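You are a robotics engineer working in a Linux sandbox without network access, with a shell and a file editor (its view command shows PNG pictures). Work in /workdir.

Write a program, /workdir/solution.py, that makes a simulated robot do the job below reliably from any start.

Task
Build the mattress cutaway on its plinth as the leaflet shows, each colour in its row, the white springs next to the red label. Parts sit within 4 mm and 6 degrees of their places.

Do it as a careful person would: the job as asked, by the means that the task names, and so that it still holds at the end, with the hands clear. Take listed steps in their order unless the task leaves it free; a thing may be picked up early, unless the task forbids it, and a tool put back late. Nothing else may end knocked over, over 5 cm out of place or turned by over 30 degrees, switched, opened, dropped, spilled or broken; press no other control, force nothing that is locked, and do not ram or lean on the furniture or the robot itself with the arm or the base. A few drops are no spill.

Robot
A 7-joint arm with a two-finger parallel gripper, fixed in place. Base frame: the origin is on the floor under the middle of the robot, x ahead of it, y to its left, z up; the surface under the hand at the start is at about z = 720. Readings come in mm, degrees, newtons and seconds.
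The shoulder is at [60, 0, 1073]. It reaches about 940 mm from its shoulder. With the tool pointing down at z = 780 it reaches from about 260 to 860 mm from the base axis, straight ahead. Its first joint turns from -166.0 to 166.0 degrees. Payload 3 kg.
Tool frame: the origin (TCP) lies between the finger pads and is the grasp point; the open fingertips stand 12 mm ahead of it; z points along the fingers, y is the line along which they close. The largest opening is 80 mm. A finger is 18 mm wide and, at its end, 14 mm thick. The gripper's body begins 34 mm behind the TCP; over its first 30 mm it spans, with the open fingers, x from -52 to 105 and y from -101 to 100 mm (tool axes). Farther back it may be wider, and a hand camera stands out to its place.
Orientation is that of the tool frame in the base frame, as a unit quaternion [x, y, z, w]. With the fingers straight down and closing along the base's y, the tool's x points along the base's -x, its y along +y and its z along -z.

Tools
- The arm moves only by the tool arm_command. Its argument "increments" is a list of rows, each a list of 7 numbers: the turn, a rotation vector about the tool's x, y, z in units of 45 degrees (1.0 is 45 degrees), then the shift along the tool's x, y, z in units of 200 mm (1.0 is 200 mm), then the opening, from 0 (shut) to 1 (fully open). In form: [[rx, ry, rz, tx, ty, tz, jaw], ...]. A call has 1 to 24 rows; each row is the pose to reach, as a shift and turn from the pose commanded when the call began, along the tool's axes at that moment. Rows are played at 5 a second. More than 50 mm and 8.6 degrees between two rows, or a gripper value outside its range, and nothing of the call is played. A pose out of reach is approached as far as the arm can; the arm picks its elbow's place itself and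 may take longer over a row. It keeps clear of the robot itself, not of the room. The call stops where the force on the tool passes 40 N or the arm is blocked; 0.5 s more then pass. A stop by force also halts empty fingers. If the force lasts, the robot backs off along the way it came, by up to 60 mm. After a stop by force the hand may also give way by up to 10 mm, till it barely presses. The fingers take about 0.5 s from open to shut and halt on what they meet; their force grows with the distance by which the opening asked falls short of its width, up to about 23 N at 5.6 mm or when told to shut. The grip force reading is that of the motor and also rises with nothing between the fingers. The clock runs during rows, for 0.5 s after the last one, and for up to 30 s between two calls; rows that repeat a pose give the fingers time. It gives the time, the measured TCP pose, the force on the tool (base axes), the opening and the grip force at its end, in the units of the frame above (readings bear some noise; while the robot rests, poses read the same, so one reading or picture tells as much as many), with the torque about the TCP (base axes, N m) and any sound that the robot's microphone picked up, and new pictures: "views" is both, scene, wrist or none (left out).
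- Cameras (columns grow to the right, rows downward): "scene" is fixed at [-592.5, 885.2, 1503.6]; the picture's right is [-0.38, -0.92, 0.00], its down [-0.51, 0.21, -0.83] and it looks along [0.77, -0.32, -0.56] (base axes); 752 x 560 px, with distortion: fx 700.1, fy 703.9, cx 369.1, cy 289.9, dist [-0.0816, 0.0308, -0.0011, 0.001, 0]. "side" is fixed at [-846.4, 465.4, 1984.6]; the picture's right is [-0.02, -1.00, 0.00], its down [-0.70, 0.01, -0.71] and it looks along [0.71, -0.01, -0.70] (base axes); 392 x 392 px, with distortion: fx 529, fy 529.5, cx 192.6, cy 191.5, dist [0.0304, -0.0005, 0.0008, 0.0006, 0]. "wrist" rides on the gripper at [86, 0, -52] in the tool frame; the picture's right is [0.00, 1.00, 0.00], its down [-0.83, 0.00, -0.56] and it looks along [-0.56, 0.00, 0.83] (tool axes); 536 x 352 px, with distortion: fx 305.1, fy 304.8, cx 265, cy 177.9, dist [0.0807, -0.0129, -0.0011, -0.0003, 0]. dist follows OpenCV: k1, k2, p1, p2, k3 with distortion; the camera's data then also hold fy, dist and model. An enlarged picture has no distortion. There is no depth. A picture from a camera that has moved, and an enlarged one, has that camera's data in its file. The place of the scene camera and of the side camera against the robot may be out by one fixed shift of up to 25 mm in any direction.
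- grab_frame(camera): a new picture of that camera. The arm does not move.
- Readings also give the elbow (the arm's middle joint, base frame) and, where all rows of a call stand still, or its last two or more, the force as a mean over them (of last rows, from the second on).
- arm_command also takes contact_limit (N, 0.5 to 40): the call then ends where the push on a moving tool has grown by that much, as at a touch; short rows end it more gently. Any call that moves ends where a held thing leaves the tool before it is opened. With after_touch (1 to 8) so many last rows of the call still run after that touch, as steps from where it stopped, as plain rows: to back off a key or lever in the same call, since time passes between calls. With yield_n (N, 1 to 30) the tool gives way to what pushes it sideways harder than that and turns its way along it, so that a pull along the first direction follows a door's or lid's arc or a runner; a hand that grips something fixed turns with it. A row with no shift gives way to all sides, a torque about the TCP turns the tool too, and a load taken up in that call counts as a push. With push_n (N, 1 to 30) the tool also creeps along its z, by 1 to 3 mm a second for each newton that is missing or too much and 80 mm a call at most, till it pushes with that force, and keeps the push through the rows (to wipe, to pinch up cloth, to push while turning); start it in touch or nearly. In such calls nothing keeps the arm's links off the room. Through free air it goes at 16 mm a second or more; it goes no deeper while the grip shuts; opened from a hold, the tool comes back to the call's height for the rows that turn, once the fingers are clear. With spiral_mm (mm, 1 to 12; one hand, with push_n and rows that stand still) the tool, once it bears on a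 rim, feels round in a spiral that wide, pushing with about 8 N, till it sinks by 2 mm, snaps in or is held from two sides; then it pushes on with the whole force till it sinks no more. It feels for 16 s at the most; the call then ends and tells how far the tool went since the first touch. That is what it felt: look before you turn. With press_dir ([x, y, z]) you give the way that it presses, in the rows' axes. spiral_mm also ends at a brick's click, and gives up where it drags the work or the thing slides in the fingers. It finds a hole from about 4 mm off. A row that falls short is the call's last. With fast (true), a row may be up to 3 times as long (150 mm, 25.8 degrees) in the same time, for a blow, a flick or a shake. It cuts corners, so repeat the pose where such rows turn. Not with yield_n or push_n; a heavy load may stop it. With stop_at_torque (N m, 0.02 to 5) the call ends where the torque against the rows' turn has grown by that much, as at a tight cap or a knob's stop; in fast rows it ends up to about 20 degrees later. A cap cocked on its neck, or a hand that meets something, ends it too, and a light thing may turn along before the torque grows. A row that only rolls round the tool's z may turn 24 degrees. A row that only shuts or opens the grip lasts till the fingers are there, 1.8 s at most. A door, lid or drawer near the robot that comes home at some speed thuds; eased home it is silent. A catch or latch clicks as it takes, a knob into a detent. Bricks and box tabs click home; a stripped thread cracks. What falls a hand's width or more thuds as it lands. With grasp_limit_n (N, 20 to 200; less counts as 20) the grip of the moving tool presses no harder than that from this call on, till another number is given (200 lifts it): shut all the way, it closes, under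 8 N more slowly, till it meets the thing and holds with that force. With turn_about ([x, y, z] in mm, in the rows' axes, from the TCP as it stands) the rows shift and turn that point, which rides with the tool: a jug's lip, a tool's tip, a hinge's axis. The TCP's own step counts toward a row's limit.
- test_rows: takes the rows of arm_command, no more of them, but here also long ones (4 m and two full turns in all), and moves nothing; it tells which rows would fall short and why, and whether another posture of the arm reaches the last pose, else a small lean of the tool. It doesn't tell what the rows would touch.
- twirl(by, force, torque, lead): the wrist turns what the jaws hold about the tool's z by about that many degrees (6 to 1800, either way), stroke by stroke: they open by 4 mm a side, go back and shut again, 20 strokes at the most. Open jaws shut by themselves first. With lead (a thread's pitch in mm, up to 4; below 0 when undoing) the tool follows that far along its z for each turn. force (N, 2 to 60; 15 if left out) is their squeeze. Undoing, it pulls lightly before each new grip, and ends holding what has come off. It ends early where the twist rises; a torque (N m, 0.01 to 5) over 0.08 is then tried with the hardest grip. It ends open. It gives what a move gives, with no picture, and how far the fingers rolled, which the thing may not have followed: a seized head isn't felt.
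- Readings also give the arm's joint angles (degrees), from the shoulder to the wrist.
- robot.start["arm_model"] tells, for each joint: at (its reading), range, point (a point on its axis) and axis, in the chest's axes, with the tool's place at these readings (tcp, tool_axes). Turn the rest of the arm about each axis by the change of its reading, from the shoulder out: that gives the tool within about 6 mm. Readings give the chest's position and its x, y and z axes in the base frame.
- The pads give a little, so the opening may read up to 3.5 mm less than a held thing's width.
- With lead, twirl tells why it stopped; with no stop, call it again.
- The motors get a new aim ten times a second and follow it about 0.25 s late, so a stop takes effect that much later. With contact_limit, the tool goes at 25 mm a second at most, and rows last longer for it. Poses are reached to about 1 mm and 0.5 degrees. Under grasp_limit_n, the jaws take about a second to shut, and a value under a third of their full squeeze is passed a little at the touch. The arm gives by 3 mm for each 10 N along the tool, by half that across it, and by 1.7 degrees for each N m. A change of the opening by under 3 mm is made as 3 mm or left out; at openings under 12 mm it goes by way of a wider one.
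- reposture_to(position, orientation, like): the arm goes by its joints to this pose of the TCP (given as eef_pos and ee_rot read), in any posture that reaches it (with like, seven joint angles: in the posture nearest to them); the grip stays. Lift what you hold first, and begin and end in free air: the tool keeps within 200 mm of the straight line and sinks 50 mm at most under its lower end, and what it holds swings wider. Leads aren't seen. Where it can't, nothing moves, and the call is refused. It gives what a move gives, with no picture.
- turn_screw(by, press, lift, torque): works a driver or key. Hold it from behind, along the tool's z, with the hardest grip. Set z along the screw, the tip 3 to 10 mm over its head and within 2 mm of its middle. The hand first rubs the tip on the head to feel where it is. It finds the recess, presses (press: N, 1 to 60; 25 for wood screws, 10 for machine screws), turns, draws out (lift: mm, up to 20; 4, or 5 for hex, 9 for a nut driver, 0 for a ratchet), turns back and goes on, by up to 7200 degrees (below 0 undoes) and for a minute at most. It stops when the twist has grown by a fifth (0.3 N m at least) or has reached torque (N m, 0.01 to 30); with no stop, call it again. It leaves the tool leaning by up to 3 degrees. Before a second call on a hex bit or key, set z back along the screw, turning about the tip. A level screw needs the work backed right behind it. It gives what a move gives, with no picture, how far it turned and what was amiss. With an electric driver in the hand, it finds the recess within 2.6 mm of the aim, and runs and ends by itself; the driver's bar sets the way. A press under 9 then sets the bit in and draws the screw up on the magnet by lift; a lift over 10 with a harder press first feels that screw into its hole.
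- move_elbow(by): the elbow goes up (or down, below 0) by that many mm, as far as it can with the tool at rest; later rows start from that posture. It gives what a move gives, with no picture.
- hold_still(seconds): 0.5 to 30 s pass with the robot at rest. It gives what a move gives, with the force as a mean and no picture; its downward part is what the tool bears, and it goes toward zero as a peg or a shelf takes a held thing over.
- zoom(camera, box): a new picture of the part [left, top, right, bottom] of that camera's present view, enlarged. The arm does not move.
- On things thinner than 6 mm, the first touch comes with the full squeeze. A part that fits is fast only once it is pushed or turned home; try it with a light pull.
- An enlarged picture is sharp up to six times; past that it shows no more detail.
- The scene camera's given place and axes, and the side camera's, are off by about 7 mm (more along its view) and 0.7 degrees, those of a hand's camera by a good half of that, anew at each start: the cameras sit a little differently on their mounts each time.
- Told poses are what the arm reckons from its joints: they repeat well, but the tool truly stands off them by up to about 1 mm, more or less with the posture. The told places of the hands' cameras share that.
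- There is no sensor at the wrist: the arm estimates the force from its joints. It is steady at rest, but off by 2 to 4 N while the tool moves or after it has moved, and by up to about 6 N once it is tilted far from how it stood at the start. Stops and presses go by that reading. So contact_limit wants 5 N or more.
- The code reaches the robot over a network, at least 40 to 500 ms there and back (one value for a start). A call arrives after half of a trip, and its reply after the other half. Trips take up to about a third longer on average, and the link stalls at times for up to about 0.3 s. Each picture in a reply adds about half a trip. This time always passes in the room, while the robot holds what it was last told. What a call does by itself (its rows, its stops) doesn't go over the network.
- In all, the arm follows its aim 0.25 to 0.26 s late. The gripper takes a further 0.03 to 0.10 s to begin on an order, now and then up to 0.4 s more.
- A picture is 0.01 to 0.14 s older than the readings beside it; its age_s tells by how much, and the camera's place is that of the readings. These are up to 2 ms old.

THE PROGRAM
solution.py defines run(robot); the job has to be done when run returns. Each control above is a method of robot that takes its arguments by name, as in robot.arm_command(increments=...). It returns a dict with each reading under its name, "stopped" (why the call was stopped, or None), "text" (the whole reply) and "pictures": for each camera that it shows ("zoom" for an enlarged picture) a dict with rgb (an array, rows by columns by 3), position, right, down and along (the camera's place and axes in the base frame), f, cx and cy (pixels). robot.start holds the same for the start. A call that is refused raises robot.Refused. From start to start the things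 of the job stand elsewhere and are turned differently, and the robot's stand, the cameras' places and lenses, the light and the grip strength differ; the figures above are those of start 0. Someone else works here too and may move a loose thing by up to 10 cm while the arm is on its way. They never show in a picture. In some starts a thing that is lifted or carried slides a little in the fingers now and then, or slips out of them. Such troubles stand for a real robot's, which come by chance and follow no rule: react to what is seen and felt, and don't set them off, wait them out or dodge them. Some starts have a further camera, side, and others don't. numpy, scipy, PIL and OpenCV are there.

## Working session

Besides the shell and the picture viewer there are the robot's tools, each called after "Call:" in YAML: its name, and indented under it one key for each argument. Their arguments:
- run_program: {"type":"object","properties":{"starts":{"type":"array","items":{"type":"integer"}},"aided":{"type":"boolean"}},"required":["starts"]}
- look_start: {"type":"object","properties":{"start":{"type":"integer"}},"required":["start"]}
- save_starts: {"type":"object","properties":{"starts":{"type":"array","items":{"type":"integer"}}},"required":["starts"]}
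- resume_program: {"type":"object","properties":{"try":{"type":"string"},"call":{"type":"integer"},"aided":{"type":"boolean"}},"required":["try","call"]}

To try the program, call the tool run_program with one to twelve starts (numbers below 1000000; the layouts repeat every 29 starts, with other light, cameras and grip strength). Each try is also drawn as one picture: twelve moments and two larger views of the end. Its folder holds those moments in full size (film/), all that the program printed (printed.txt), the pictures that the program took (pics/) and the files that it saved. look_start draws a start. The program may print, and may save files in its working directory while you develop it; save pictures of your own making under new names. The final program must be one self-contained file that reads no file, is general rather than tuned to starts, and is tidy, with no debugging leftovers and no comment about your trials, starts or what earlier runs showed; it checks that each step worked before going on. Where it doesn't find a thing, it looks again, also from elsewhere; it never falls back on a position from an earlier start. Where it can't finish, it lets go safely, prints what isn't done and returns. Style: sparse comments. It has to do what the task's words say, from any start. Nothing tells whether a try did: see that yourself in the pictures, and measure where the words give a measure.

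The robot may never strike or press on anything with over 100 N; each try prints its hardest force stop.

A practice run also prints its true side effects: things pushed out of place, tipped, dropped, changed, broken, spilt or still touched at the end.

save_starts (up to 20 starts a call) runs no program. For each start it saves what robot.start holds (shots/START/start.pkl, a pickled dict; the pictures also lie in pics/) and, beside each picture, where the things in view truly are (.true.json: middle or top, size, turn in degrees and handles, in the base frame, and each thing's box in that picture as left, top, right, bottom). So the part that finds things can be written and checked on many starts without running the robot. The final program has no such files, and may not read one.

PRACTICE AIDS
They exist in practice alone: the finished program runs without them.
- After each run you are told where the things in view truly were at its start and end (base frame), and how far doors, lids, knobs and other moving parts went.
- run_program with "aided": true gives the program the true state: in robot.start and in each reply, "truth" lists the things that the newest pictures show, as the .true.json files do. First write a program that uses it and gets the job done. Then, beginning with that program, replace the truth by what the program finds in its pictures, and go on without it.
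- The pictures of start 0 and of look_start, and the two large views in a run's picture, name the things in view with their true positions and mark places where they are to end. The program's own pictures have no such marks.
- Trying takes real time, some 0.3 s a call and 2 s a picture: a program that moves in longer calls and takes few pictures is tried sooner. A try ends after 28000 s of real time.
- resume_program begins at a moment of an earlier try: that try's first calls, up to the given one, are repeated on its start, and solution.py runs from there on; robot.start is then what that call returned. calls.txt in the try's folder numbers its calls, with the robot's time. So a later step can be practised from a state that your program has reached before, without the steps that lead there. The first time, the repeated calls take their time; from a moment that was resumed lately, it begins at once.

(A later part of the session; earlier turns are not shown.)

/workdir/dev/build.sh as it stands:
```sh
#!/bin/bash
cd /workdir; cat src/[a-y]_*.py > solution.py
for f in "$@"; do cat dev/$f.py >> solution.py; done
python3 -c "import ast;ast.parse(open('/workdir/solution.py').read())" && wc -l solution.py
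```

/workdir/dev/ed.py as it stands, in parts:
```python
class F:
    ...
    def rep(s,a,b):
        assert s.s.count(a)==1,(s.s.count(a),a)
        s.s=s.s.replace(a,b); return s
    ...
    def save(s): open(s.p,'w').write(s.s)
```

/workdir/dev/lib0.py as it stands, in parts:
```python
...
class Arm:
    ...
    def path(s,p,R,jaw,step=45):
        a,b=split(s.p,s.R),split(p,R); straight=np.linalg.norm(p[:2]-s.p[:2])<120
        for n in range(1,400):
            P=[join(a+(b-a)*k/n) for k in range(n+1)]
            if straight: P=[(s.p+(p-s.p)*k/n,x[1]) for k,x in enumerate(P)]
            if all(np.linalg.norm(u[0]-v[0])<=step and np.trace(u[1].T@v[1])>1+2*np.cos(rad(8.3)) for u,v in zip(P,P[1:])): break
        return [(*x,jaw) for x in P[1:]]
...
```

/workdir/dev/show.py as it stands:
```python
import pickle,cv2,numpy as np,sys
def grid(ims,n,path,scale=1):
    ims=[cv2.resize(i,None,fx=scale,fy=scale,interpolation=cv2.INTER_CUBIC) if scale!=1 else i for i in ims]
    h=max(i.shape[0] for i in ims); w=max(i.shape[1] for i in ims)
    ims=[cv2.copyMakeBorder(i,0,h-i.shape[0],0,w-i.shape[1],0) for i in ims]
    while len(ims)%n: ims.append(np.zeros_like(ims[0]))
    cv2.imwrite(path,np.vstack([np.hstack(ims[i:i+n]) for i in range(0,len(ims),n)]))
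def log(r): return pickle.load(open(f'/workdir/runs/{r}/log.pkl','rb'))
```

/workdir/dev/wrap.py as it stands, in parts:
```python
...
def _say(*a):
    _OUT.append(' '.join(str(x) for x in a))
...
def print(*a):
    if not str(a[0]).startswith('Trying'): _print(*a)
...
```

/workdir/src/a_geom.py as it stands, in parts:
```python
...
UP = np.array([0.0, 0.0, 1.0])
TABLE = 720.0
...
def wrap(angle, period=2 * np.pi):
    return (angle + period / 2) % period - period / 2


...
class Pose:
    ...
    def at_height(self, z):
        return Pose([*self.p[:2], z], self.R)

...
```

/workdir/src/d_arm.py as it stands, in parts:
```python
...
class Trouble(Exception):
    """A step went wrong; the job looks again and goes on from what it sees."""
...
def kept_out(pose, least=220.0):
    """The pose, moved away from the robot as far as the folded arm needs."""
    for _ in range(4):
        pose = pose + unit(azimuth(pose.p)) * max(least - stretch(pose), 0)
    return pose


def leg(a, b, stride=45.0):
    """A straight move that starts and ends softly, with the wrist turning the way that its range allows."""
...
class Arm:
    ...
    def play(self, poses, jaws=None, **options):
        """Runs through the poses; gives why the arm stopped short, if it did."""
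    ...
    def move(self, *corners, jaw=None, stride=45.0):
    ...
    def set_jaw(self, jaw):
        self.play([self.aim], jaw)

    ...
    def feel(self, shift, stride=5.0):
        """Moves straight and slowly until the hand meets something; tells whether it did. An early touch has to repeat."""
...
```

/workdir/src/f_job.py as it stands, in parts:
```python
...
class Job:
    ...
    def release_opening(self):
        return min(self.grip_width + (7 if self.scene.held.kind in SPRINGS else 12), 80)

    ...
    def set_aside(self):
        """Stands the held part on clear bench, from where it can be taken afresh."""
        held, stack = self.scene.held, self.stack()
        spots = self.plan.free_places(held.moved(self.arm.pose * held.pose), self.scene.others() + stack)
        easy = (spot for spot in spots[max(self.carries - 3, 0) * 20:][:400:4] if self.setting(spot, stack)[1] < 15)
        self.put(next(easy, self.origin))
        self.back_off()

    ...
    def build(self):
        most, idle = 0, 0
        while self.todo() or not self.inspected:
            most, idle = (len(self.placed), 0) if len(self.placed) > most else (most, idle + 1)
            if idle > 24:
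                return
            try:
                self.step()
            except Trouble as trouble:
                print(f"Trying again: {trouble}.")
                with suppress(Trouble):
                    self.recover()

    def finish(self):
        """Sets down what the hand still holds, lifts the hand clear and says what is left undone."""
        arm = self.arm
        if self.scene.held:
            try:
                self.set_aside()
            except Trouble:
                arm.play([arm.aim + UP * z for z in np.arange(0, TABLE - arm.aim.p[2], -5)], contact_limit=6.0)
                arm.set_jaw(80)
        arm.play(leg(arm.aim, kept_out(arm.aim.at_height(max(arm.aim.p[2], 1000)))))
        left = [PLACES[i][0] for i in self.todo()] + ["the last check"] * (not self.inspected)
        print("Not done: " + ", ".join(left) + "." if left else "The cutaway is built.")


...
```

```bash
cd /workdir; cat src/e_plan.py; cat dev/wrap.py; cat dev/inject_body.py; cat dev/mkinj.py; cat dev/rp.py
```

```text
# ---------------------------------------------------------------- planning

FAR = 20.0
SLIDE = 15.0
SIGHT = rad(31)


def lattice(xs, ys, zs):
    return np.stack(np.meshgrid(xs, ys, zs), -1).reshape(-1, 3).astype(float)


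BODY = np.vstack([
    lattice((-24, 0, 24), np.linspace(-102, 102, 15), [-34]),
    lattice((-30, 30), np.linspace(-102, 102, 11), [-68]),
    lattice((-34, 34), np.linspace(-102, 102, 9), [-104]),
    lattice((72, 89, 106), (-14, 0, 14), (-36, -54, -72)),
    lattice((-53, -36), (-20, 0, 20), (-42, -66, -90)),
    [unit(a) * r + UP * z for a in np.arange(20) * np.pi / 10 for r, z in ((85, -110), (85, -150), (60, -200), (60, -260))],
])


def fingers(opening):
    profile = np.array([(0, 12), (7, 12), (14.5, 12), (0, 4), (14.5, 4), (14.5, -5), (20, -13), (26, -22)])
    return np.array([[x, s * (opening / 2 + y), z] for x in (-9, 0, 9) for s in (1, -1) for y, z in profile])


def twins(thing):
    """The poses in which a thing looks the same."""
    spins = np.arange(0, 360, 10 if thing.kind in SPRINGS else 180)
    return [thing.pose * level(0, 0, 0, rad(a)) for a in spins]


def tipped(thing, toward, angle):
    """The pose of a resting thing once it is tipped over its foot's edge."""
    extent = thing.half[0] if thing.kind in SPRINGS else np.abs(toward @ thing.pose.R) @ thing.half
    pivot = thing.pose.p + toward * extent - UP * thing.half[2]
    return Pose(pivot, turn(np.cross(UP, toward) * angle)) * (thing.pose + -pivot)


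def crowding(room):
    return 30 / (1 + np.clip(room, 0, 12)) - 20 * np.minimum(room, 0)


class Grasp:
    """The tool's pose on a thing, and the thing's pose in the tool's frame once it is held."""

    def __init__(self, tool, hold, width, cost, finish=None):
        self.tool, self.hold, self.width, self.cost, self.finish = tool, hold, width, cost, finish
        self.opening, self.room = width, 0.0


class Planner:
    def __init__(self, scene):
        self.scene, self.shunned = scene, []

    def gaps(self, poses, points, things):
        """For each pose, the least distance of these points of its frame from the things and the wall."""
        world = np.einsum("nij,mj->nmi", np.array([p.R for p in poses]), points) + np.array([p.p for p in poses])[:, None]
        gap = np.minimum(self.scene.from_wall(world) - 12, FAR)
        for thing in things:
            skin = thing.skin()
            near = ((world > skin.min(0) - 2 * FAR) & (world < skin.max(0) + 2 * FAR)).all(-1)
            gap[near] = np.minimum(gap[near], thing.distance(world[near]) - 8 * (thing.kind == "leaflet"))
        return np.minimum(gap, 2 * (world[..., 2] - TABLE)).min(1)

    def room(self, poses, opening, things):
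        return np.minimum(self.gaps(poses, fingers(opening), things), self.gaps(poses, BODY, things) - 3)

    def strain(self, tool):
        near = [norm(tool.p - p.p) / 15 + angle_between(tool.R, p.R) / rad(25) for p in self.shunned]
        return effort(tool) + sum(8 * max(1 - d, 0) for d in near)

    def route(self, start, goal, opening, held=None):
        """Corners of the lowest clear way up from start and across to a pose above goal."""
        things, options = self.scene.others(), []
        load = np.zeros((0, 3)) if held is None else np.vstack([held.skin()[::4], held.skin()[2::4] + UP * SLIDE])
        points = np.vstack([fingers(opening), BODY, load])
        inward = -self.scene.bench.R[:, 1]
        for rise in np.arange(0, 300, 15):
            z = goal.p[2] + rise
            a, b = kept_out(start.at_height(max(z, start.p[2]))), kept_out(goal.at_height(z))
            if norm((goal.p - start.p)[:2]) > 120 and min(a(points)[:, 2].min(), b(points)[:, 2].min()) < TABLE + 95:
                continue
            for bend, price in ((0, 0), (70, 45), (150, 75)):
                detour = [kept_out(p + inward * bend) for p in (a, b) if bend]
                first = [start + UP * 25] if norm((a.p - start.p)[:2]) > 5 and a.p[2] > start.p[2] + 25 else []
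                options.append((rise + price, first + [a] + detour + [b]))
        best = -np.inf, None
        for _, corners in sorted(options, key=lambda o: o[0]):
            poses = corners[:1] + [p for u, v in zip(corners, corners[1:]) for p in leg(u, v, 30)]
            if max(stretch(p) for p in poses) > 714:
                continue
            away = np.array([min(norm(p.p - end.p) for end in (start, goal)) for p in poses])
            spare = (self.gaps(poses, points, things) - np.minimum(3 + away / 4, 14)).min()
            if spare >= 0:
                return corners
            best = max(best, (spare, corners), key=lambda b: b[0])
        if best[0] < -8:
            raise Trouble("no clear way")
        return best[1]

    def vantage(self, point, distance, spin, things, slant=0.0):
        """A clear pose, spun about as given, from which the wrist camera looks at a point with this slant."""
        sight, options = np.array([-np.sin(SIGHT), 0, np.cos(SIGHT)]), []
        for change, tip, outward in lattice(np.arange(-150, 181, 30), (0, 15, 31), (0, 15, 30, -15)):
            R = hand_pose(point, spin + rad(change), rad(outward)).R @ turn([0, rad(tip), 0])
            price = 0.025 * abs(change) + 0.25 * abs(deg(np.arccos(min(-R[2] @ sight, 1)) - slant))
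            for more in (0, 30, 70, 130):
                pose = Pose(point - R @ (CAMERA + sight * (distance + more)), R)
                if 210 < stretch(pose) < 705:
                    options.append((self.strain(pose) + price + more / 12, pose))
        options = sorted((o for o in options if np.isfinite(o[0])), key=lambda o: o[0])
        for i in range(0, len(options), 20):
            poses = [pose for _, pose in options[i:i + 20]]
            clear = np.flatnonzero(self.room(poses, 80, things) > 12)
            if len(clear):
                return poses[clear[0]]
        raise Trouble("no place to look from")

    def holds(self, part):
        """Ways to close the fingers on a part, whatever stands round it."""
        depth, shifts, sides = 8.0, [0], [(0, 2 * part.half[1], 0)]
        if part.kind == "rail":
            depth, shifts = 10.0, [0, 25, -25, 50, -50]
        elif part.kind in STRIPS:
            depth, shifts = 2.0, [0, 20, -20, 40, -40, 65, -65]
        elif part.kind == "panel":
            depth, sides = -15.0, [(0, 6, 0), (np.pi / 2, 32, 8)]
        poses = twins(part)
        if part.kind != "panel":
            poses += twins(part.moved(part.pose * Pose(R=turn([np.pi, 0, 0]))))
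        for twin in poses:
            for (spin, width, cost), pitch, shift in product(sides, (0, 10, -10, 20, -20, 30, -30, 40, -40, 47, -47), shifts):
                grip = level(0, 0, 0, spin) * Pose((shift, 0, part.half[2] - depth), turn([0, np.pi + rad(pitch), 0]))
                tool, hold, price = twin * grip, grip.inverse(), cost + 0.15 * abs(pitch) + 0.08 * abs(shift)
                if tool.R[2, 2] > -0.62 or abs(tool.R[2, 1]) > 0.4:
                    continue
                yield Grasp(tool, hold, width, price + 20 * abs(tool.R[2, 1]))
                if part.kind == "rail" and twin.R[2, 2] > 0.99 and stretch(tool) > 690 and abs(pitch) <= 20:
                    toward = twin.R[:, 1] * np.sign(twin.R[:, 1] @ (SHOULDER - twin.p))
                    for roll in (10, 17, 24, 30, 36):
                        finish = tipped(part.moved(twin), toward, rad(roll)) * grip
                        span = (width + 24 * np.sin(rad(roll))) / np.cos(rad(roll))
                        yield Grasp(Pose(tool.p + toward * roll / 9, finish.R), hold, span, price + 4 + roll / 5, finish)

    def grasps(self, part, things, least=-1.0):
        """The grasps that the arm reaches and that have room among the things, best first."""
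        options = []
        for grasp in self.holds(part):
            grasp.cost += self.strain(grasp.tool)
            if np.isfinite(grasp.cost):
                options.append(grasp)
        for width in {g.width for g in options}:
            group = [g for g in options if g.width == width]
            for margin in (9, 6, 4, 2.5, 1.5):
                for g, room in zip(group, np.minimum(self.room([g.tool for g in group], width + 2 * margin, things), margin)):
                    if margin == 9 or room > g.room:
                        g.opening, g.room = width + 2 * margin, room
        for g in options:
            if g.finish:
                g.room = min(g.room, self.room([g.finish], 2 * part.half[1], things)[0])
            g.cost += crowding(g.room)
        return sorted((g for g in options if g.room > least), key=lambda g: g.cost)

    def setting(self, target, hold, opening, things):
        """The best tool pose for setting a held thing down, tipped where the fingers need the room, and its cost."""
        tips = [(unit(0), 0)]
        if target.kind in SPRINGS:
            tips += [(target.pose.R @ unit(rad(a)), tilt) for a in range(0, 360, 45) for tilt in (4, 8, 12)]
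        elif target.kind in STRIPS:
            tips += [(target.pose.R[:, 1] * s, tilt) for s in (1, -1) for tilt in (14, 16, 18, 20, 23)]
        options, inverse = [], hold.inverse()
        for toward, tilt in tips:
            lead = toward * tilt * 0.06 * (target.kind in SPRINGS)
            for twin in twins(target.moved(tipped(target, toward, rad(tilt)) + lead)):
                tool = twin * inverse
                cost = self.strain(tool) + tilt * (0.3 if target.kind in SPRINGS else 1.0)
                if np.isfinite(cost):
                    options.append((cost, tool))
        if not options:
            return None, np.inf
        costs, tools = zip(*options)
        body = target.solids[0]
        room = self.room(tools, opening, things)
        if len(tips) > 1:
            room = np.minimum(room, self.gaps(tools, hold(body.points[body.points[:, 2] >= target.half[2]][::2]), things) + 1.5)
        costs = np.where(room > 0, costs + crowding(room), np.inf)
        return tools[costs.argmin()], costs.min()

    def free_places(self, part, things):
        """Upright poses for a part on clear bench within easy reach, best first."""
        scene = self.scene
        spots = scene.spots(TABLE + part.half[2], 14)
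        radius = norm((spots - SHOULDER)[:, :2], axis=1)
        spots = spots[(radius > 320) & (radius < 760) & (scene.from_edge(spots) > 35)]
        options = []
        for yaw in rad([0] if part.kind in SPRINGS else np.arange(0, 180, 30)):
            foot = part.solids[0].points[::4] @ turn(UP * yaw).T * [1, 1, 0]
            rim = (spots * [1, 1, 0] + UP * (TABLE + 8))[:, None] + foot
            gap = np.min([t.distance(rim).min(1) for t in things] + [scene.from_wall(rim).min(1), scene.from_edge(rim).min(1) + 30], 0)
            costs = 300 / np.clip(gap, 1, 70) + norm((spots - part.pose.p)[:, :2], axis=1) / 150
            options += [(c, level(*p, yaw)) for c, p, g in zip(costs, spots, gap) if g > 8]
        return [part.moved(pose) for _, pose in sorted(options, key=lambda o: o[0])]


# ---- dev recorder
import pickle as _pk, time as _tm, traceback as _tb
np.set_printoptions(precision=1, suppress=True, linewidth=200)
_LOG, _OUT = [], []
def _say(*a):
    _OUT.append(' '.join(str(x) for x in a))
def _strip(r):
    r = dict(r); r['pictures'] = {k: {a: b for a, b in v.items() if a != 'rgb'} for k, v in r.get('pictures', {}).items()}
    return r
class _Rec:
    def __init__(s, r):
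        s._r = r; s.start = r.start; s.Refused = r.Refused; s.truth = r.start.get('truth'); s.t = 0; _LOG.append(('start', {}, _strip(r.start)))
    def __getattr__(s, n):
        def call(**k):
            r = getattr(s._r, n)(**k); _LOG.append((n, k, _strip(r))); s.t = r.get('time_s', s.t)
            if r.get('pictures'): s.truth = r.get('truth')
            if r.get('stopped') and 'as was asked' not in r['stopped']: _say('  STOP call', len(_LOG) - 1, r['stopped'])
            if 'ound' in r.get('text', '') or 'thud' in r.get('text', ''): _say('  SOUND call', len(_LOG) - 1, [l for l in r['text'].split('\n') if 'ound' in l or 'thud' in l])
            return r
        return call
_AG, _GAPS = [0], []
_cal = calibrate
def calibrate(*a):
    _AG[0] = _cal(*a); return _AG[0]
_NAME = dict(rail='rail', panel='panel', plinth='plinth', green='spring', blue='spring', white='spring', teal='strip', cream='strip', pink='strip')
def _true(job, kind, p):
    L = [t for t in job.arm.robot.truth or [] if _NAME[kind] in t['name']]
    if not L: return None
    t = min(L, key=lambda t: norm(np.array(t['centre'][:2]) - p[:2]))
    return np.array([*t['centre'][:2], np.mean(t['foot_top_z'])]) - UP * 11 * (kind == 'panel'), rad(t['yaw'] + 90 * (kind == 'rail')), t['tilt']
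def _off(pose, frame, kind, t):
    if t is None: return '?'
    return '%s y%.1f t%d' % ((t[0] - pose.p) @ frame.R, 0 if kind in SPRINGS else deg(wrap(t[1] - pose.yaw, np.pi)), t[2])
def _hook(cls, name, after, before=None):
    f = getattr(cls, name)
    def g(self, *a, **k):
        pre = before(self, *a, **k) if before else None
        r = f(self, *a, **k); after(self, pre, r, *a, **k); return r
    setattr(cls, name, g)
def _surveyed(j, pre, r):
    s = j.scene; pl = s.plinth.pose
    j.true_plinth = _true(j, 'plinth', pl.p)
    _say('survey c%d' % len(_LOG), 'parts', len(s.parts), 'mount', j.arm.optics.mount * [1, 1, 1, 57, 57, 57, 100], 'plinth', _off(pl, pl, 'plinth', j.true_plinth), 'bench', s.bench_half, 'agree %.2f' % _AG[0], 'gain', j.arm.optics.gain * 10)
def _picked(j, pre, r, part, *a, **k):
    _say('pick c%d t%d' % (len(_LOG) - 1, j.arm.robot.t), part.kind, 'err', _off(part.pose, part.pose, part.kind, _true(j, part.kind, part.pose.p)), 'w', j.arm.width, j.arm.reply['finger_force'], 'st', np.round(deg(stance(j.arm.pose))), 'str %d el %d' % (stretch(j.arm.pose), j.arm.reply['elbow'][2]))
def _seat(j, tool, target):
    _GAPS.clear()
    h = j.arm.pose * j.scene.held.pose; t = _true(j, target.kind, h.p); pl = j.scene.plinth.pose
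    j.slide = '?' if t is None else '%s t%d' % (np.round((t[0] - h.p) @ j.arm.pose.R), t[2] - round(deg(np.arccos(min(1, h.R[2, 2])))))
def _seated(j, pre, r, tool, target):
    _say('  put c%d' % (len(_LOG) - 1), target.kind, 'aside' if target.pose.p[2] < 775 else '', 'inhand', j.slide, 'gap', _GAPS, 'tip', np.round(deg((tool * j.scene.held.pose).R[:, 2] @ j.scene.plinth.pose.R)[:2]))
def _report(j, i):
    pl = j.scene.plinth.pose; want = j.place(i).pose; kind = PLACES[i][0]; t = _true(j, kind, want.p); tp = j.true_plinth = _true(j, 'plinth', pl.p) or j.true_plinth
    if tp is None: return '?'
    return _off(level(*tp[0][:2], pl.p[2], pl.yaw + wrap(tp[1] - pl.yaw, np.pi)) * pl.inverse() * want, pl, kind, t)
def _inspected(j, pre, r):
    if not pre: return
    i = max(pre); lost = [k for k in pre if k not in j.placed]
    _say('    insp c%d' % (len(_LOG) - 1), i, 'seen', (j.placed[i].pose.p - j.place(i).pose.p)[:2] @ j.scene.plinth.pose.R[:2, :2] if i in j.placed else '-', 'TRUE', _report(j, i), ('UNPLACED %s' % lost) if lost else '')
def _nudged(j, pre, r, i): _say('    NUDGE c%d' % (len(_LOG) - 1), i, pre, r)
def _searched(j, pre, r, views): _say('  SEARCH c%d' % (len(_LOG) - 1), 'lacks', [k for k in STOCK if j.scene.lacks(k)], 'new', [(p.kind, np.round(p.pose.p), round(deg(np.arccos(min(1, abs(p.pose.R[2, 2]))))), _off(p.pose, Pose(), p.kind, _true(j, p.kind, p.pose.p))) for p in j.scene.parts if p not in pre])
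_hook(Job, 'survey', _surveyed); _hook(Job, 'pick', _picked); _hook(Job, 'seat', _seated, _seat); _hook(Job, 'inspect', _inspected, lambda j: list(j.placed))
_hook(Job, 'nudge', _nudged, lambda j, i: (j.offset(i)[0][:2], round(deg(j.offset(i)[1]), 1), _report(j, i))); _hook(Job, 'search', _searched, lambda j, v: list(j.scene.parts))
_hook(Job, 'lower', lambda j, pre, r, *a: _GAPS.append(float(round(r, 1))))
def _tracked(j, pre, r, views):
    pl = j.scene.plinth; pose, share, n = fit(pl, views, j.scene.others(pl), (6, 3, 2)); t = _true(j, 'plinth', pl.pose.p)
    _say('    plinth c%d' % (len(_LOG) - 1), 'fit-old', (pose.p - pre.p)[:2], 'y%.2f' % deg(pose.yaw - pre.yaw), 'share %.2f n %d' % (share, n), 'MOVED' * (pl.pose is not pre), 'true-model', _off(pl.pose, pl.pose, 'plinth', t))
_hook(Job, 'track_plinth', _tracked, lambda j, v: j.scene.plinth.pose)
def _followed(s, pre, r, parts, views):
    for p, at in pre.items():
        if p not in s.parts or norm(p.pose.p - at) > 6: _say('  FOLLOW c%d' % (len(_LOG) - 1), p.kind, np.round(at), '->', np.round(p.pose.p) if p in s.parts else 'gone')
    for p in s.parts:
        if p not in pre: _say('  FOLLOW c%d' % (len(_LOG) - 1), 'new', p.kind, np.round(p.pose.p))
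_hook(Scene, 'follow', _followed, lambda s, parts, views: {p: p.pose.p for p in s.parts})
_init = Trouble.__init__
def _trouble(self, *a):
    _say('  TROUBLE c%d' % (len(_LOG) - 1), *a, _GAPS if 'go down' in a[0] else ''); _init(self, *a)
_print = print
def print(*a):
    if not str(a[0]).startswith('Trying'): _print(*a)
Trouble.__init__ = _trouble
_run = run
def run(robot):
    rec, t0 = _Rec(robot), _tm.process_time()
    try:
        _run(rec)
    except Exception:
        _say(_tb.format_exc()); print(_tb.format_exc()[-120:])
    finally:
        if type(robot).__name__ != 'Replay':
            if rec.truth is not None:
                for cam in robot.start['pictures']: rec.grab_frame(camera=cam)
            _pk.dump(_LOG, open('rec.pkl', 'wb')); open('dev.txt', 'w').write('\n'.join(_OUT) + '\n')
        print('calls', len(_LOG), 'robot s %d' % rec.t, 'cpu %d' % (_tm.process_time() - t0))


# ---- dev fault injection
_put, _FAULT, _STOP = Job.put, [None], [99]
def _drop_at(j, pose, name):
    held = j.scene.held
    tools = [t * held.pose.inverse() for t in twins(held.moved(pose))]
    j.go(min(tools, key=effort)); j.arm.set_jaw(80); j.arm.play([j.arm.aim] * 5); _say('INJECT', name, np.round(pose.p))
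    raise Trouble('injected ' + name)
def _inject(j, target):
    f, n, held = _FAULT[0], len(j.placed), j.scene.held
    if f and n == f[1] and target.pose.p[2] > 775:
        _FAULT[0] = None; _STOP[0] = n + f[2]; pl = j.scene.plinth.pose
        if f[0] == 'lying':
            spot = j.plan.free_places(held.moved(j.origin.pose), j.scene.others() + j.stack())[f[3]].pose
            axis = spot.R[:, 0] if held.kind == 'rail' else unit(azimuth(spot.p) + 1.0)
            _drop_at(j, Pose(spot.p + UP * 12, turn(axis * rad(f[4])) @ spot.R), 'lying')
        if f[0] == 'over':
            _drop_at(j, target.pose + pl.R @ f[3], 'over')
        if f[0] == 'bowl':
            o = min([p for p in j.loose() if p.kind in SPRINGS], key=lambda p: norm(p.pose.p - j.origin.pose.p))
            _drop_at(j, Pose(o.pose.p + np.array(f[3]), j.origin.pose.R), 'bowl')
        if f[0] == 'push':
            _put(j, target); j.placed[n] = target; j.back_off()
            sides = [(s * pl.R[:, a], a) for s in (1, -1) for a in (0, 1)]
            def start(side, a): return hand_pose(pl.p + side * (j.scene.plinth.half[a] + 16) + np.cross(UP, side) * f[4] + UP * 8, 0) 
            opts = []
            for side, a in sides:
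                for x in (side, -side):
                    P = Pose(start(side, a).p, np.c_[x, np.cross(x, UP), -UP]) * Pose(R=turn([0, rad(30) * (x @ side), 0]))
                    for Q in (P, Pose(start(side, a).p, np.c_[x, np.cross(x, UP), -UP]) * Pose(R=turn([0, -rad(30) * (x @ side), 0]))):
                        if np.isfinite(effort(Q)): opts.append((j.plan.room([Q], 8, j.scene.others())[0] - effort(Q) / 10 + 3 * (j.scene.from_edge(pl.p - side * 60) > 110), Q, side))
            _, Q, side = max(opts, key=lambda o: o[0])
            j.go(Q + UP * 110, 8); j.arm.feel(-UP * 110); j.arm.move(j.arm.aim + -side * (f[3] + 6), stride=6); j.arm.move(j.arm.aim + side * 15); j.arm.move(j.arm.aim + UP * 120); _say('INJECT push')
            raise Trouble('injected push')
    _put(j, target)
Job.put = _inject
_todo = Job.todo
Job.todo = lambda j: [i for i in _todo(j) if i < _STOP[0] or j.scene.held or j.mishap is not None]
_run2 = run
def run(robot):
    _FAULT[0] = _FAULTS.get(tuple(round(x) for x in robot.start['truth'][0]['centre'][:2]), None); _say('FAULT', _FAULT[0]); _run2(robot)
from core import *
def make(d):
    out={}
    for s,f in d.items():
        T=full(s%29) or full(s%29+29) or full(s%29+58); out[tuple(int(round(x)) for x in T[0].pose.p[:2])]=f
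    assert len(out)==len(d)
    open('/workdir/dev/inject.py','w').write(open('/workdir/dev/inject_body.py').read()+'_FAULTS = %r\n'%out); print(list(d))
from core import *
from rec import load
class End(BaseException): pass
class Replay:
    class Refused(Exception): pass
    def __init__(s,run,upto=None):
        s.dir,s.L=load(run); s.i=0; s.num=dict(zip([i for i,x in enumerate(s.L) if x[2]['pictures']],sorted({int(f.split('/')[-1].split('_')[0]) for f in glob.glob(s.dir+'/pics/*.png')}))); s.upto=upto or len(s.L)-1; s.start=s.reply(0); s.warned=False
    def reply(s,i):
        r=dict(s.L[i][2]); r['pictures']={k:dict(v,rgb=cv2.imread(f'{s.dir}/pics/{s.num[i]:03d}_{k}.png')[...,::-1].copy()) for k,v in r['pictures'].items()}; return r
    def arm_command(s,**k): return s.next('arm_command',k)
    def reposture_to(s,**k): return s.next('reposture_to',k)
    def next(s,n,k):
        s.i+=1
        if s.i>s.upto: raise End
        if not s.warned and (n!=s.L[s.i][0] or len(k.get('increments',[]))!=len(s.L[s.i][1].get('increments',[]))): print('diverged at',s.i); s.warned=True
        return s.reply(s.i)
    def view(s,i,optics,held=None):
        r=s.reply(i); P=Pose(r['eef_pos'],Rotation.from_quat(r['ee_rot']).as_matrix()); hand=[Thing('finger',Pose((0,k*(r['width']/2+18.5),-17))) for k in(1,-1)]+[held]*bool(held); v=View(r['pictures']['wrist'],optics,[t.moved(P*t.pose) for t in hand]); v.tool=P; return v
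    def pics(s): return [i for i,(n,k,r) in enumerate(s.L) if i and 'wrist' in r['pictures'] and 'width' in r]
def upto(run,n):
    R=Replay(run,n); j=Job(R)
    try: j.build()
    except End: pass
    return R,j
def truth_of(R,i,kind,p):
    nm=dict(green='spring',blue='spring',white='spring',teal='strip',cream='strip',pink='strip').get(kind,kind)
    t=min([t for t in R.L[i][2]['truth'] if nm in t['name']],key=lambda t:norm(np.array(t['centre'][:2])-p[:2])); return t
def marks(v,thing,others,k=3,reach=3):
    im=draw(v,[thing],k); e=Edges(v,thing,others,reach)
    for u in e.pixels: cv2.circle(im,tuple(np.round((u+.5)*k-.5).astype(int)),1,(0,255,0),-1)
    return im
import re,os
def opened(run):
    d=glob.glob(f'/workdir/runs/{run}')[0]; R=Replay.__new__(Replay); R.dir=d; R.L=pickle.load(open(d+'/rec.pkl','rb')); R.num=dict(zip([i for i,x in enumerate(R.L) if x[2]['pictures']],sorted({int(f.split('/')[-1].split('_')[0]) for f in glob.glob(d+'/pics/*.png')})))
    R.dev=open(d+'/dev.txt').read().split('\n'); R.s=int(d.split('start')[1]); return R
def optics_of(R):
    f=R.dir+'/optics.pkl'
    if not os.path.exists(f):
        T=full(R.s%29) or full(R.s%29+29); o=Optics(); V=[R.view(i,o) for i in R.pics()[:16]]; n=sum(abs(v.tool.p[2]-1173)<6 and abs(norm((v.tool.p-SHOULDER)[:2])-560)<6 for v in V[:8])
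        o.balance(V[:n],within_reach(*bench_span(View(R.reply(0)['pictures']['scene'],Optics())))); pl=Thing('plinth',T[0].pose)
        calibrate(pl,V[n:n+8]+[v for v in V[:n] if v.shows(pl.pose.p[None])[0]],T[1:]); pickle.dump((o.mount,o.gain,pl.pose.p,pl.pose.R),open(f,'wb'))
    o=Optics(); o.mount,o.gain,p,Rm=pickle.load(open(f,'rb')); return o,Thing('plinth',Pose(p,Rm))
def true_thing(R,i,kind,p):
    t=truth_of(R,i,kind,p); z=t['foot_top_z'][0]+SHAPES[kind][0].half[2]
    return Thing(kind,level(*t['centre'][:2],z,rad(t['yaw']+90*(kind=='rail'))))
def pic_before(R,c): return max(i for i in R.pics() if i<=c)
```

```bash
cd /workdir; cat runs/020_start180/dev.txt | head -30; cat runs/020_start179/dev.txt; cat runs/020_start174/dev.txt; cat runs/020_start181/dev.txt; cat dev/core.py; ls dev
```

```text
FAULT ('bowl', 2, 3, (25, 10, 110))
survey c30 parts 15 mount [ 1.2 -2.9  2.9 -0.5  0.2  0.3  0.5] plinth [0.7 0.2 8. ] y-0.4 t0 bench [491.6 301.7] agree 0.56 gain [11.  10.9 10.8]
  TROUBLE c30 the arm fell short 
pick c36 t87 rail err [-1.   0.6  0. ] y0.0 t0 w 11.1 26.6 st [26. -0.  0.] str 466 el 1313
  put c41 rail  inhand [ 0. -1.  2.] t0 gap [1.5] tip [0. 0.]
    insp c45 0 seen [0.5 1. ] TRUE [-0.3 -0.8  0. ] y-0.0 t0 
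pick c50 t122 rail err [-0.2  1.5  0. ] y0.2 t0 w 11.1 26.8 st [92.  0.  0.] str 607 el 1230
  put c55 rail  inhand [-0. -0.  1.] t0 gap [1.5] tip [0. 0.]
    insp c59 1 seen [-0.8  0.3] TRUE [-0.4  0.1  0. ] y-0.0 t0 
pick c67 t165 green err [-1.   0.7  0. ] y0.0 t0 w 45.6 27.4 st [33. -0. -0.] str 630 el 1210
INJECT bowl [138. 651. 872.]
  TROUBLE c70 injected bowl 
  SEARCH c81 lacks [] new [('green', array([184., 668., 743.]), 90, '[-0.3 -0.8  0.3] y0.0 t90')]
pick c87 t214 green err [-0.2 -0.9  0. ] y0.0 t0 w 45.0 27.0 st [66.  0.  0.] str 474 el 1304
  put c92 green  inhand [-1.  0.  0.] t1 gap [0.3] tip [0. 0.]
    insp c96 2 seen [-0.4 -0.8] TRUE [-1.2 -1.7  0. ] y0.0 t0 
  FOLLOW c99 green [ 96. 778. 762.] -> gone
  FOLLOW c99 new green [ 30. 744. 762.]
  TROUBLE c99 the green part is no longer where it was 
pick c106 t261 green err [-1.  -0.9  0. ] y0.0 t0 w 45.6 27.8 st [49.  0. -0.] str 659 el 1171
  put c114 green  inhand [-0. -0. -0.] t0 gap [0.1] tip [0. 0.]
    insp c118 3 seen [-1.8 -0.6] TRUE [-1.6 -0.3  0. ] y0.0 t0 
  TROUBLE c120 there is no room to grasp the green part 
  SEARCH c128 lacks [] new []
  TROUBLE c130 there is no room to grasp the green part 
  SEARCH c139 lacks [] new []
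  TROUBLE c141 there is no room to grasp the green part 
  SEARCH c150 lacks [] new []
  TROUBLE c152 there is no room to grasp the green part 
  SEARCH c161 lacks [] new []
FAULT ('over', 5, 1, (10, 30, 100))
survey c32 parts 15 mount [ 0.4  3.1 11.2 -0.2  0.  -0.3  0.4] plinth [0.1 0.1 8. ] y-0.0 t0 bench [488.8 306.3] agree 0.59 gain [ 9.5 10.3 11.5]
pick c36 t91 rail err [-0.2 -0.3  0. ] y-0.5 t0 w 12.1 22.5 st [17.  0.  0.] str 623 el 1216
  put c43 rail  inhand [-1. -0.  0.] t0 gap [0.7] tip [0. 0.]
    insp c47 0 seen [ 0.7 -0.8] TRUE [-0.7 -0.7  0. ] y0.0 t0 
pick c54 t135 rail err [0.2 0.3 0. ] y0.0 t0 w 12.1 22.5 st [31. 26. 15.] str 683 el 1121
  put c61 rail  inhand [-1.  0.  1.] t0 gap [0.6] tip [-0.  0.]
    insp c65 1 seen [-0.5 -0.8] TRUE [-0.2 -1.1  0. ] y0.0 t0 
pick c72 t182 green err [0. 0. 0.] y0.0 t0 w 45.1 23.0 st [44. -0. -0.] str 528 el 1278
  put c77 green  inhand [-1. -0.  0.] t0 gap [0.1] tip [0. 0.]
    insp c81 2 seen [-0.2 -0.1] TRUE [-0.8 -0.   0. ] y0.0 t0 
pick c86 t218 green err [-0.2  0.4  0. ] y0.0 t0 w 45.5 23.4 st [46.  0. -0.] str 557 el 1257
  put c91 green  inhand [-0.  0. -0.] t0 gap [-0.0] tip [0. 0.]
    insp c95 3 seen [-0.5 -0.2] TRUE [-0.5 -0.1  0. ] y0.0 t0 
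pick c100 t254 green err [0.1 0.5 0. ] y0.0 t0 w 45.5 22.9 st [42. -0. -0.] str 373 el 1338
  put c140 green  inhand [-1. -0.  7.] t0 gap [6.8, 6.8, 6.7, 6.6, 7.0, 6.9] tip [0. 0.]
    plinth c150 fit-old [-0.   0.5] y-0.02 share 0.87 n 536  true-model [0.1 0.1 8. ] y-0.0 t0
    insp c150 4 seen [ 0.6 -0.4] TRUE [-0.2 -0.3  0. ] y0.0 t0 
pick c158 t365 blue err [0.5 0.  0. ] y0.0 t0 w 45.1 23.2 st [44.  0. -0.] str 622 el 1205
INJECT over [542. 290. 884.]
  TROUBLE c162 injected over 
  SEARCH c172 lacks ['blue'] new []
  SEARCH c187 lacks [] new [('blue', array([ 915., -150.,  796.]), 83, '[-352.6  422.   -11.1] y0.0 t0')]
pick c194 t454 blue err [0.1 0.6 0. ] y0.0 t0 w 45.3 22.6 st [44. -0. -0.] str 396 el 1340
  TROUBLE c201 the blue part does not go down [51.7]
  put c207 blue aside inhand [-2. -1. -1.] t2 gap [0.2] tip [0. 0.]
    plinth c217 fit-old [-0.1  0.7] y-0.01 share 0.76 n 472  true-model [0.1 0.1 8. ] y-0.0 t0
    insp c217 4 seen [ 0.6 -0.3] TRUE [-0.2 -0.3  0. ] y0.0 t0 
pick c223 t530 blue err [-0.1  0.9  0. ] y0.0 t0 w 44.9 22.7 st [44.  0.  0.] str 599 el 1230
  put c230 blue  inhand [-1.  1. -0.] t0 gap [-0.4] tip [ 8. -8.]
    insp c234 5 seen [-0.2 -0.4] TRUE [-1.  -0.7  0. ] y0.0 t0 
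FAULT ('lying', 2, 1, 0, 50)
survey c30 parts 15 mount [ 2.8 -0.1  0.5 -0.1  0.   0.   0.6] plinth [ 0.6 -0.4  8. ] y-0.1 t0 bench [488.8 300. ] agree 0.70 gain [ 9.4  9.8 10.2]
pick c34 t95 rail err [-0.2 -0.4  0. ] y-0.5 t0 w 11.8 28.8 st [51.  0. -0.] str 528 el 1283
  put c40 rail  inhand [-1.  0.  1.] t0 gap [0.7] tip [0. 0.]
    insp c44 0 seen [ 0.4 -0.7] TRUE [-0.8 -0.5  0. ] y0.0 t0 
pick c50 t142 rail err [ 0.4 -0.3  0. ] y0.3 t0 w 11.8 29.0 st [32.  0. -0.] str 694 el 1133
  put c55 rail  inhand [ 0. -0.  1.] t0 gap [1.5] tip [0. 0.]
    insp c59 1 seen [-0.9  0.1] TRUE [-0.6  0.3  0. ] y0.0 t0 
pick c66 t185 green err [-0.4  0.3  0. ] y0.0 t0 w 45.4 28.8 st [43.  0.  0.] str 496 el 1287
  STOP call 67 stopped in row 22: the force on the tool passed its limit at 40 N (the readings are from after the stop); the commanded pose is now the measured one
  TROUBLE c67 stopped in row 22: the force on the tool passed its limit at 40 N (the readings are from after the stop); the commanded pose is now the measured one 
  put c75 green  inhand [-0. -0.  0.] t0 gap [0.3] tip [0. 0.]
    insp c79 2 seen [ 0.2 -0.3] TRUE [-1.1  0.5  0. ] y0.0 t0 
FAULT ('push', 2, 1, 40, 30)
survey c32 parts 15 mount [-1.5 -1.1 -0.4 -0.5 -0.1 -0.4  0.5] plinth [1. 1. 8.] y0.1 t0 bench [484.8 299.4] agree 0.53 gain [8.3 8.6 8.8]
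pick c38 t88 rail err [ 0.6 -0.   0. ] y-0.1 t0 w 11.4 35.4 st [18.  0.  0.] str 460 el 1313
  put c44 rail  inhand [-2. -0.  0.] t0 gap [0.2] tip [0. 0.]
    insp c48 0 seen [-0.2 -0.4] TRUE [-0.9  0.4  0. ] y0.0 t0 
pick c53 t127 rail err [-0.2 -0.8  0. ] y-0.0 t0 w 11.4 35.9 st [75.  0.  0.] str 688 el 1144
  put c58 rail  inhand [-0. -0.  0.] t0 gap [0.8] tip [0. 0.]
    insp c62 1 seen [-1.5 -0.2] TRUE [-1.2 -1.2  0. ] y0.0 t0 
pick c68 t164 green err [ 0.9 -0.1  0. ] y0.0 t0 w 45.4 36.2 st [49.  0.  0.] str 604 el 1220
  put c75 green  inhand [0. 0. 0.] t1 gap [0.4] tip [0. 0.]
INJECT push
  TROUBLE c82 injected push 
import sys,glob,json,pickle,time; sys.path.insert(0,'/workdir/dev')
for f in sorted(glob.glob('/workdir/src/[a-y]_*.py')): exec(compile(open(f).read(),f,'exec'))
from show import grid as sheet, log
np.set_printoptions(precision=2,suppress=True,linewidth=200)
KINDS=['plinth']+['white']*3+['blue']*3+['green']*3+['rail']*2+['pink','cream','teal','panel']
def true_things(T):
    out=[]
    for k,t in zip(KINDS,T):
        out.append(Thing(k,level(*t['centre'][:2],t['foot_top_z'][0]+SHAPES[k][0].half[2],rad(t['yaw']+(90 if k=='rail' else 0)))))
    return out
def full(s):
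    for c in('side','scene'):
        try: T=json.load(open(f'/workdir/shots/{s}/pics/000_{c}.true.json'))['things']
        except FileNotFoundError: continue
        if len(T)==16: return true_things(T)
def mkview(d,o): return View(d,Pose(*d['tool']),d['width'],o)
def draw(v,things,k=2,edges=True):
    im=cv2.resize(v.picture['rgb'][...,::-1],None,fx=k,fy=k,interpolation=cv2.INTER_CUBIC).copy()
    for t in things:
        for s in t.solids:
            P=t.pose(s.outline(t.pose.local(v.camera().p))[0])
            if not len(P): continue
            ok=v.shows(P,[o for o in things if o is not t])
            for u in v.project(P[ok]): cv2.circle(im,tuple(np.round((u+.5)*k-.5).astype(int)),1,(0,0,255) if s.colour else (255,0,255),-1)
    return im
a.jpg
a.png
b.jpg
build.sh
col.py
coldata.pkl
coldata.py
core.py
e1.py
e2.py
e3.py
e4.py
ed.py
geo.py
inject.py
inject_body.py
lib0.py
m0.jpg
m12.jpg
m18.jpg
m24.jpg
m30.jpg
m6.jpg
mkinj.py
mont.py
rec.py
rp.py
show.py
src_v14
src_v16
stats.py
sum.sh
t1.py
t10.py
t11.py
t12.py
t13.py
t14.py
t15.py
t2.py
t3.py
t4.py
t5.py
t6.py
t7.py
t8.py
t9.py
top.py
wrap.py
```

View /workdir/runs/020_start180/film.png

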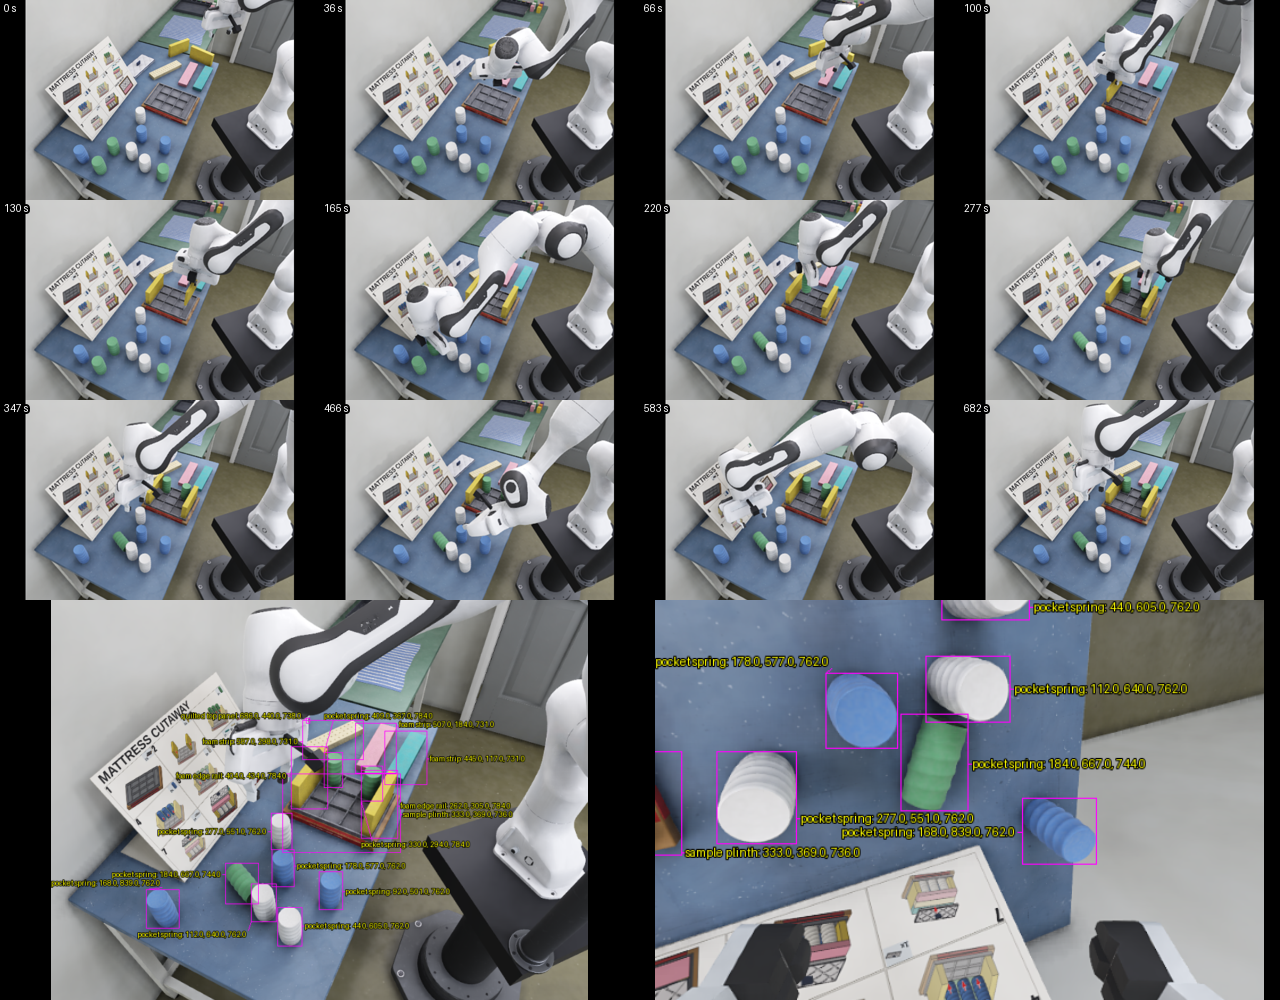

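```bash
cd /workdir; cat dev/ed.py; python3 - <<'E'
import sys; sys.path.insert(0,'dev')
from ed import F
f=F('src/f_job.py')
f.rep("""            except Trouble as trouble:
                print(f"Trying again: {trouble}.")""","""            except (Trouble, ValueError, cv2.error) as trouble:
                print(f"Trying again: {trouble}.")""")
f.rep("""    def finish(self):
        \"\"\"Sets down what the hand still holds, lifts the hand clear and says what is left undone.\"\"\"
        arm = self.arm
        if self.scene.held:
            try:
                self.set_aside()
            except Trouble:
                arm.play([arm.aim + UP * z for z in np.arange(0, TABLE - arm.aim.p[2], -5)], contact_limit=6.0)
                arm.set_jaw(80)
        arm.play(leg(arm.aim, kept_out(arm.aim.at_height(max(arm.aim.p[2], 1000)))))
""","""    def let_go(self):
        try:
            self.set_aside()
        except Trouble:
            self.arm.feel(UP * (TABLE - self.arm.aim.p[2]))
            self.arm.set_jaw(self.release_opening())

    def finish(self):
        \"\"\"Sets down what the hand still holds, lifts the hand clear and says what is left undone.\"\"\"
        arm = self.arm
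        with suppress(Trouble):
            if self.scene.held:
                self.let_go()
            arm.move(kept_out(arm.aim.at_height(max(arm.aim.p[2], 1000))))
""")
f.save()
f=F('dev/wrap.py')
f.rep("_init = Trouble.__init__","""_step = Job.step
def _step2(j):
    try: _step(j)
    except Trouble: raise
    except Exception: _say('EXCEPTION', _tb.format_exc()); raise
Job.step = _step2
_init = Trouble.__init__""")
f.save()
E
dev/build.sh wrap
```

```text
class F:
    def __init__(s,p): s.p='/workdir/'+p; s.s=open(s.p).read()
    def rep(s,a,b):
        assert s.s.count(a)==1,(s.s.count(a),a)
        s.s=s.s.replace(a,b); return s
    def cut(s,a,b,new):
        i=s.s.index(a); j=s.s.index(b,i); s.s=s.s[:i]+new+s.s[j:]; return s
    def save(s): open(s.p,'w').write(s.s)
1471 solution.py
```

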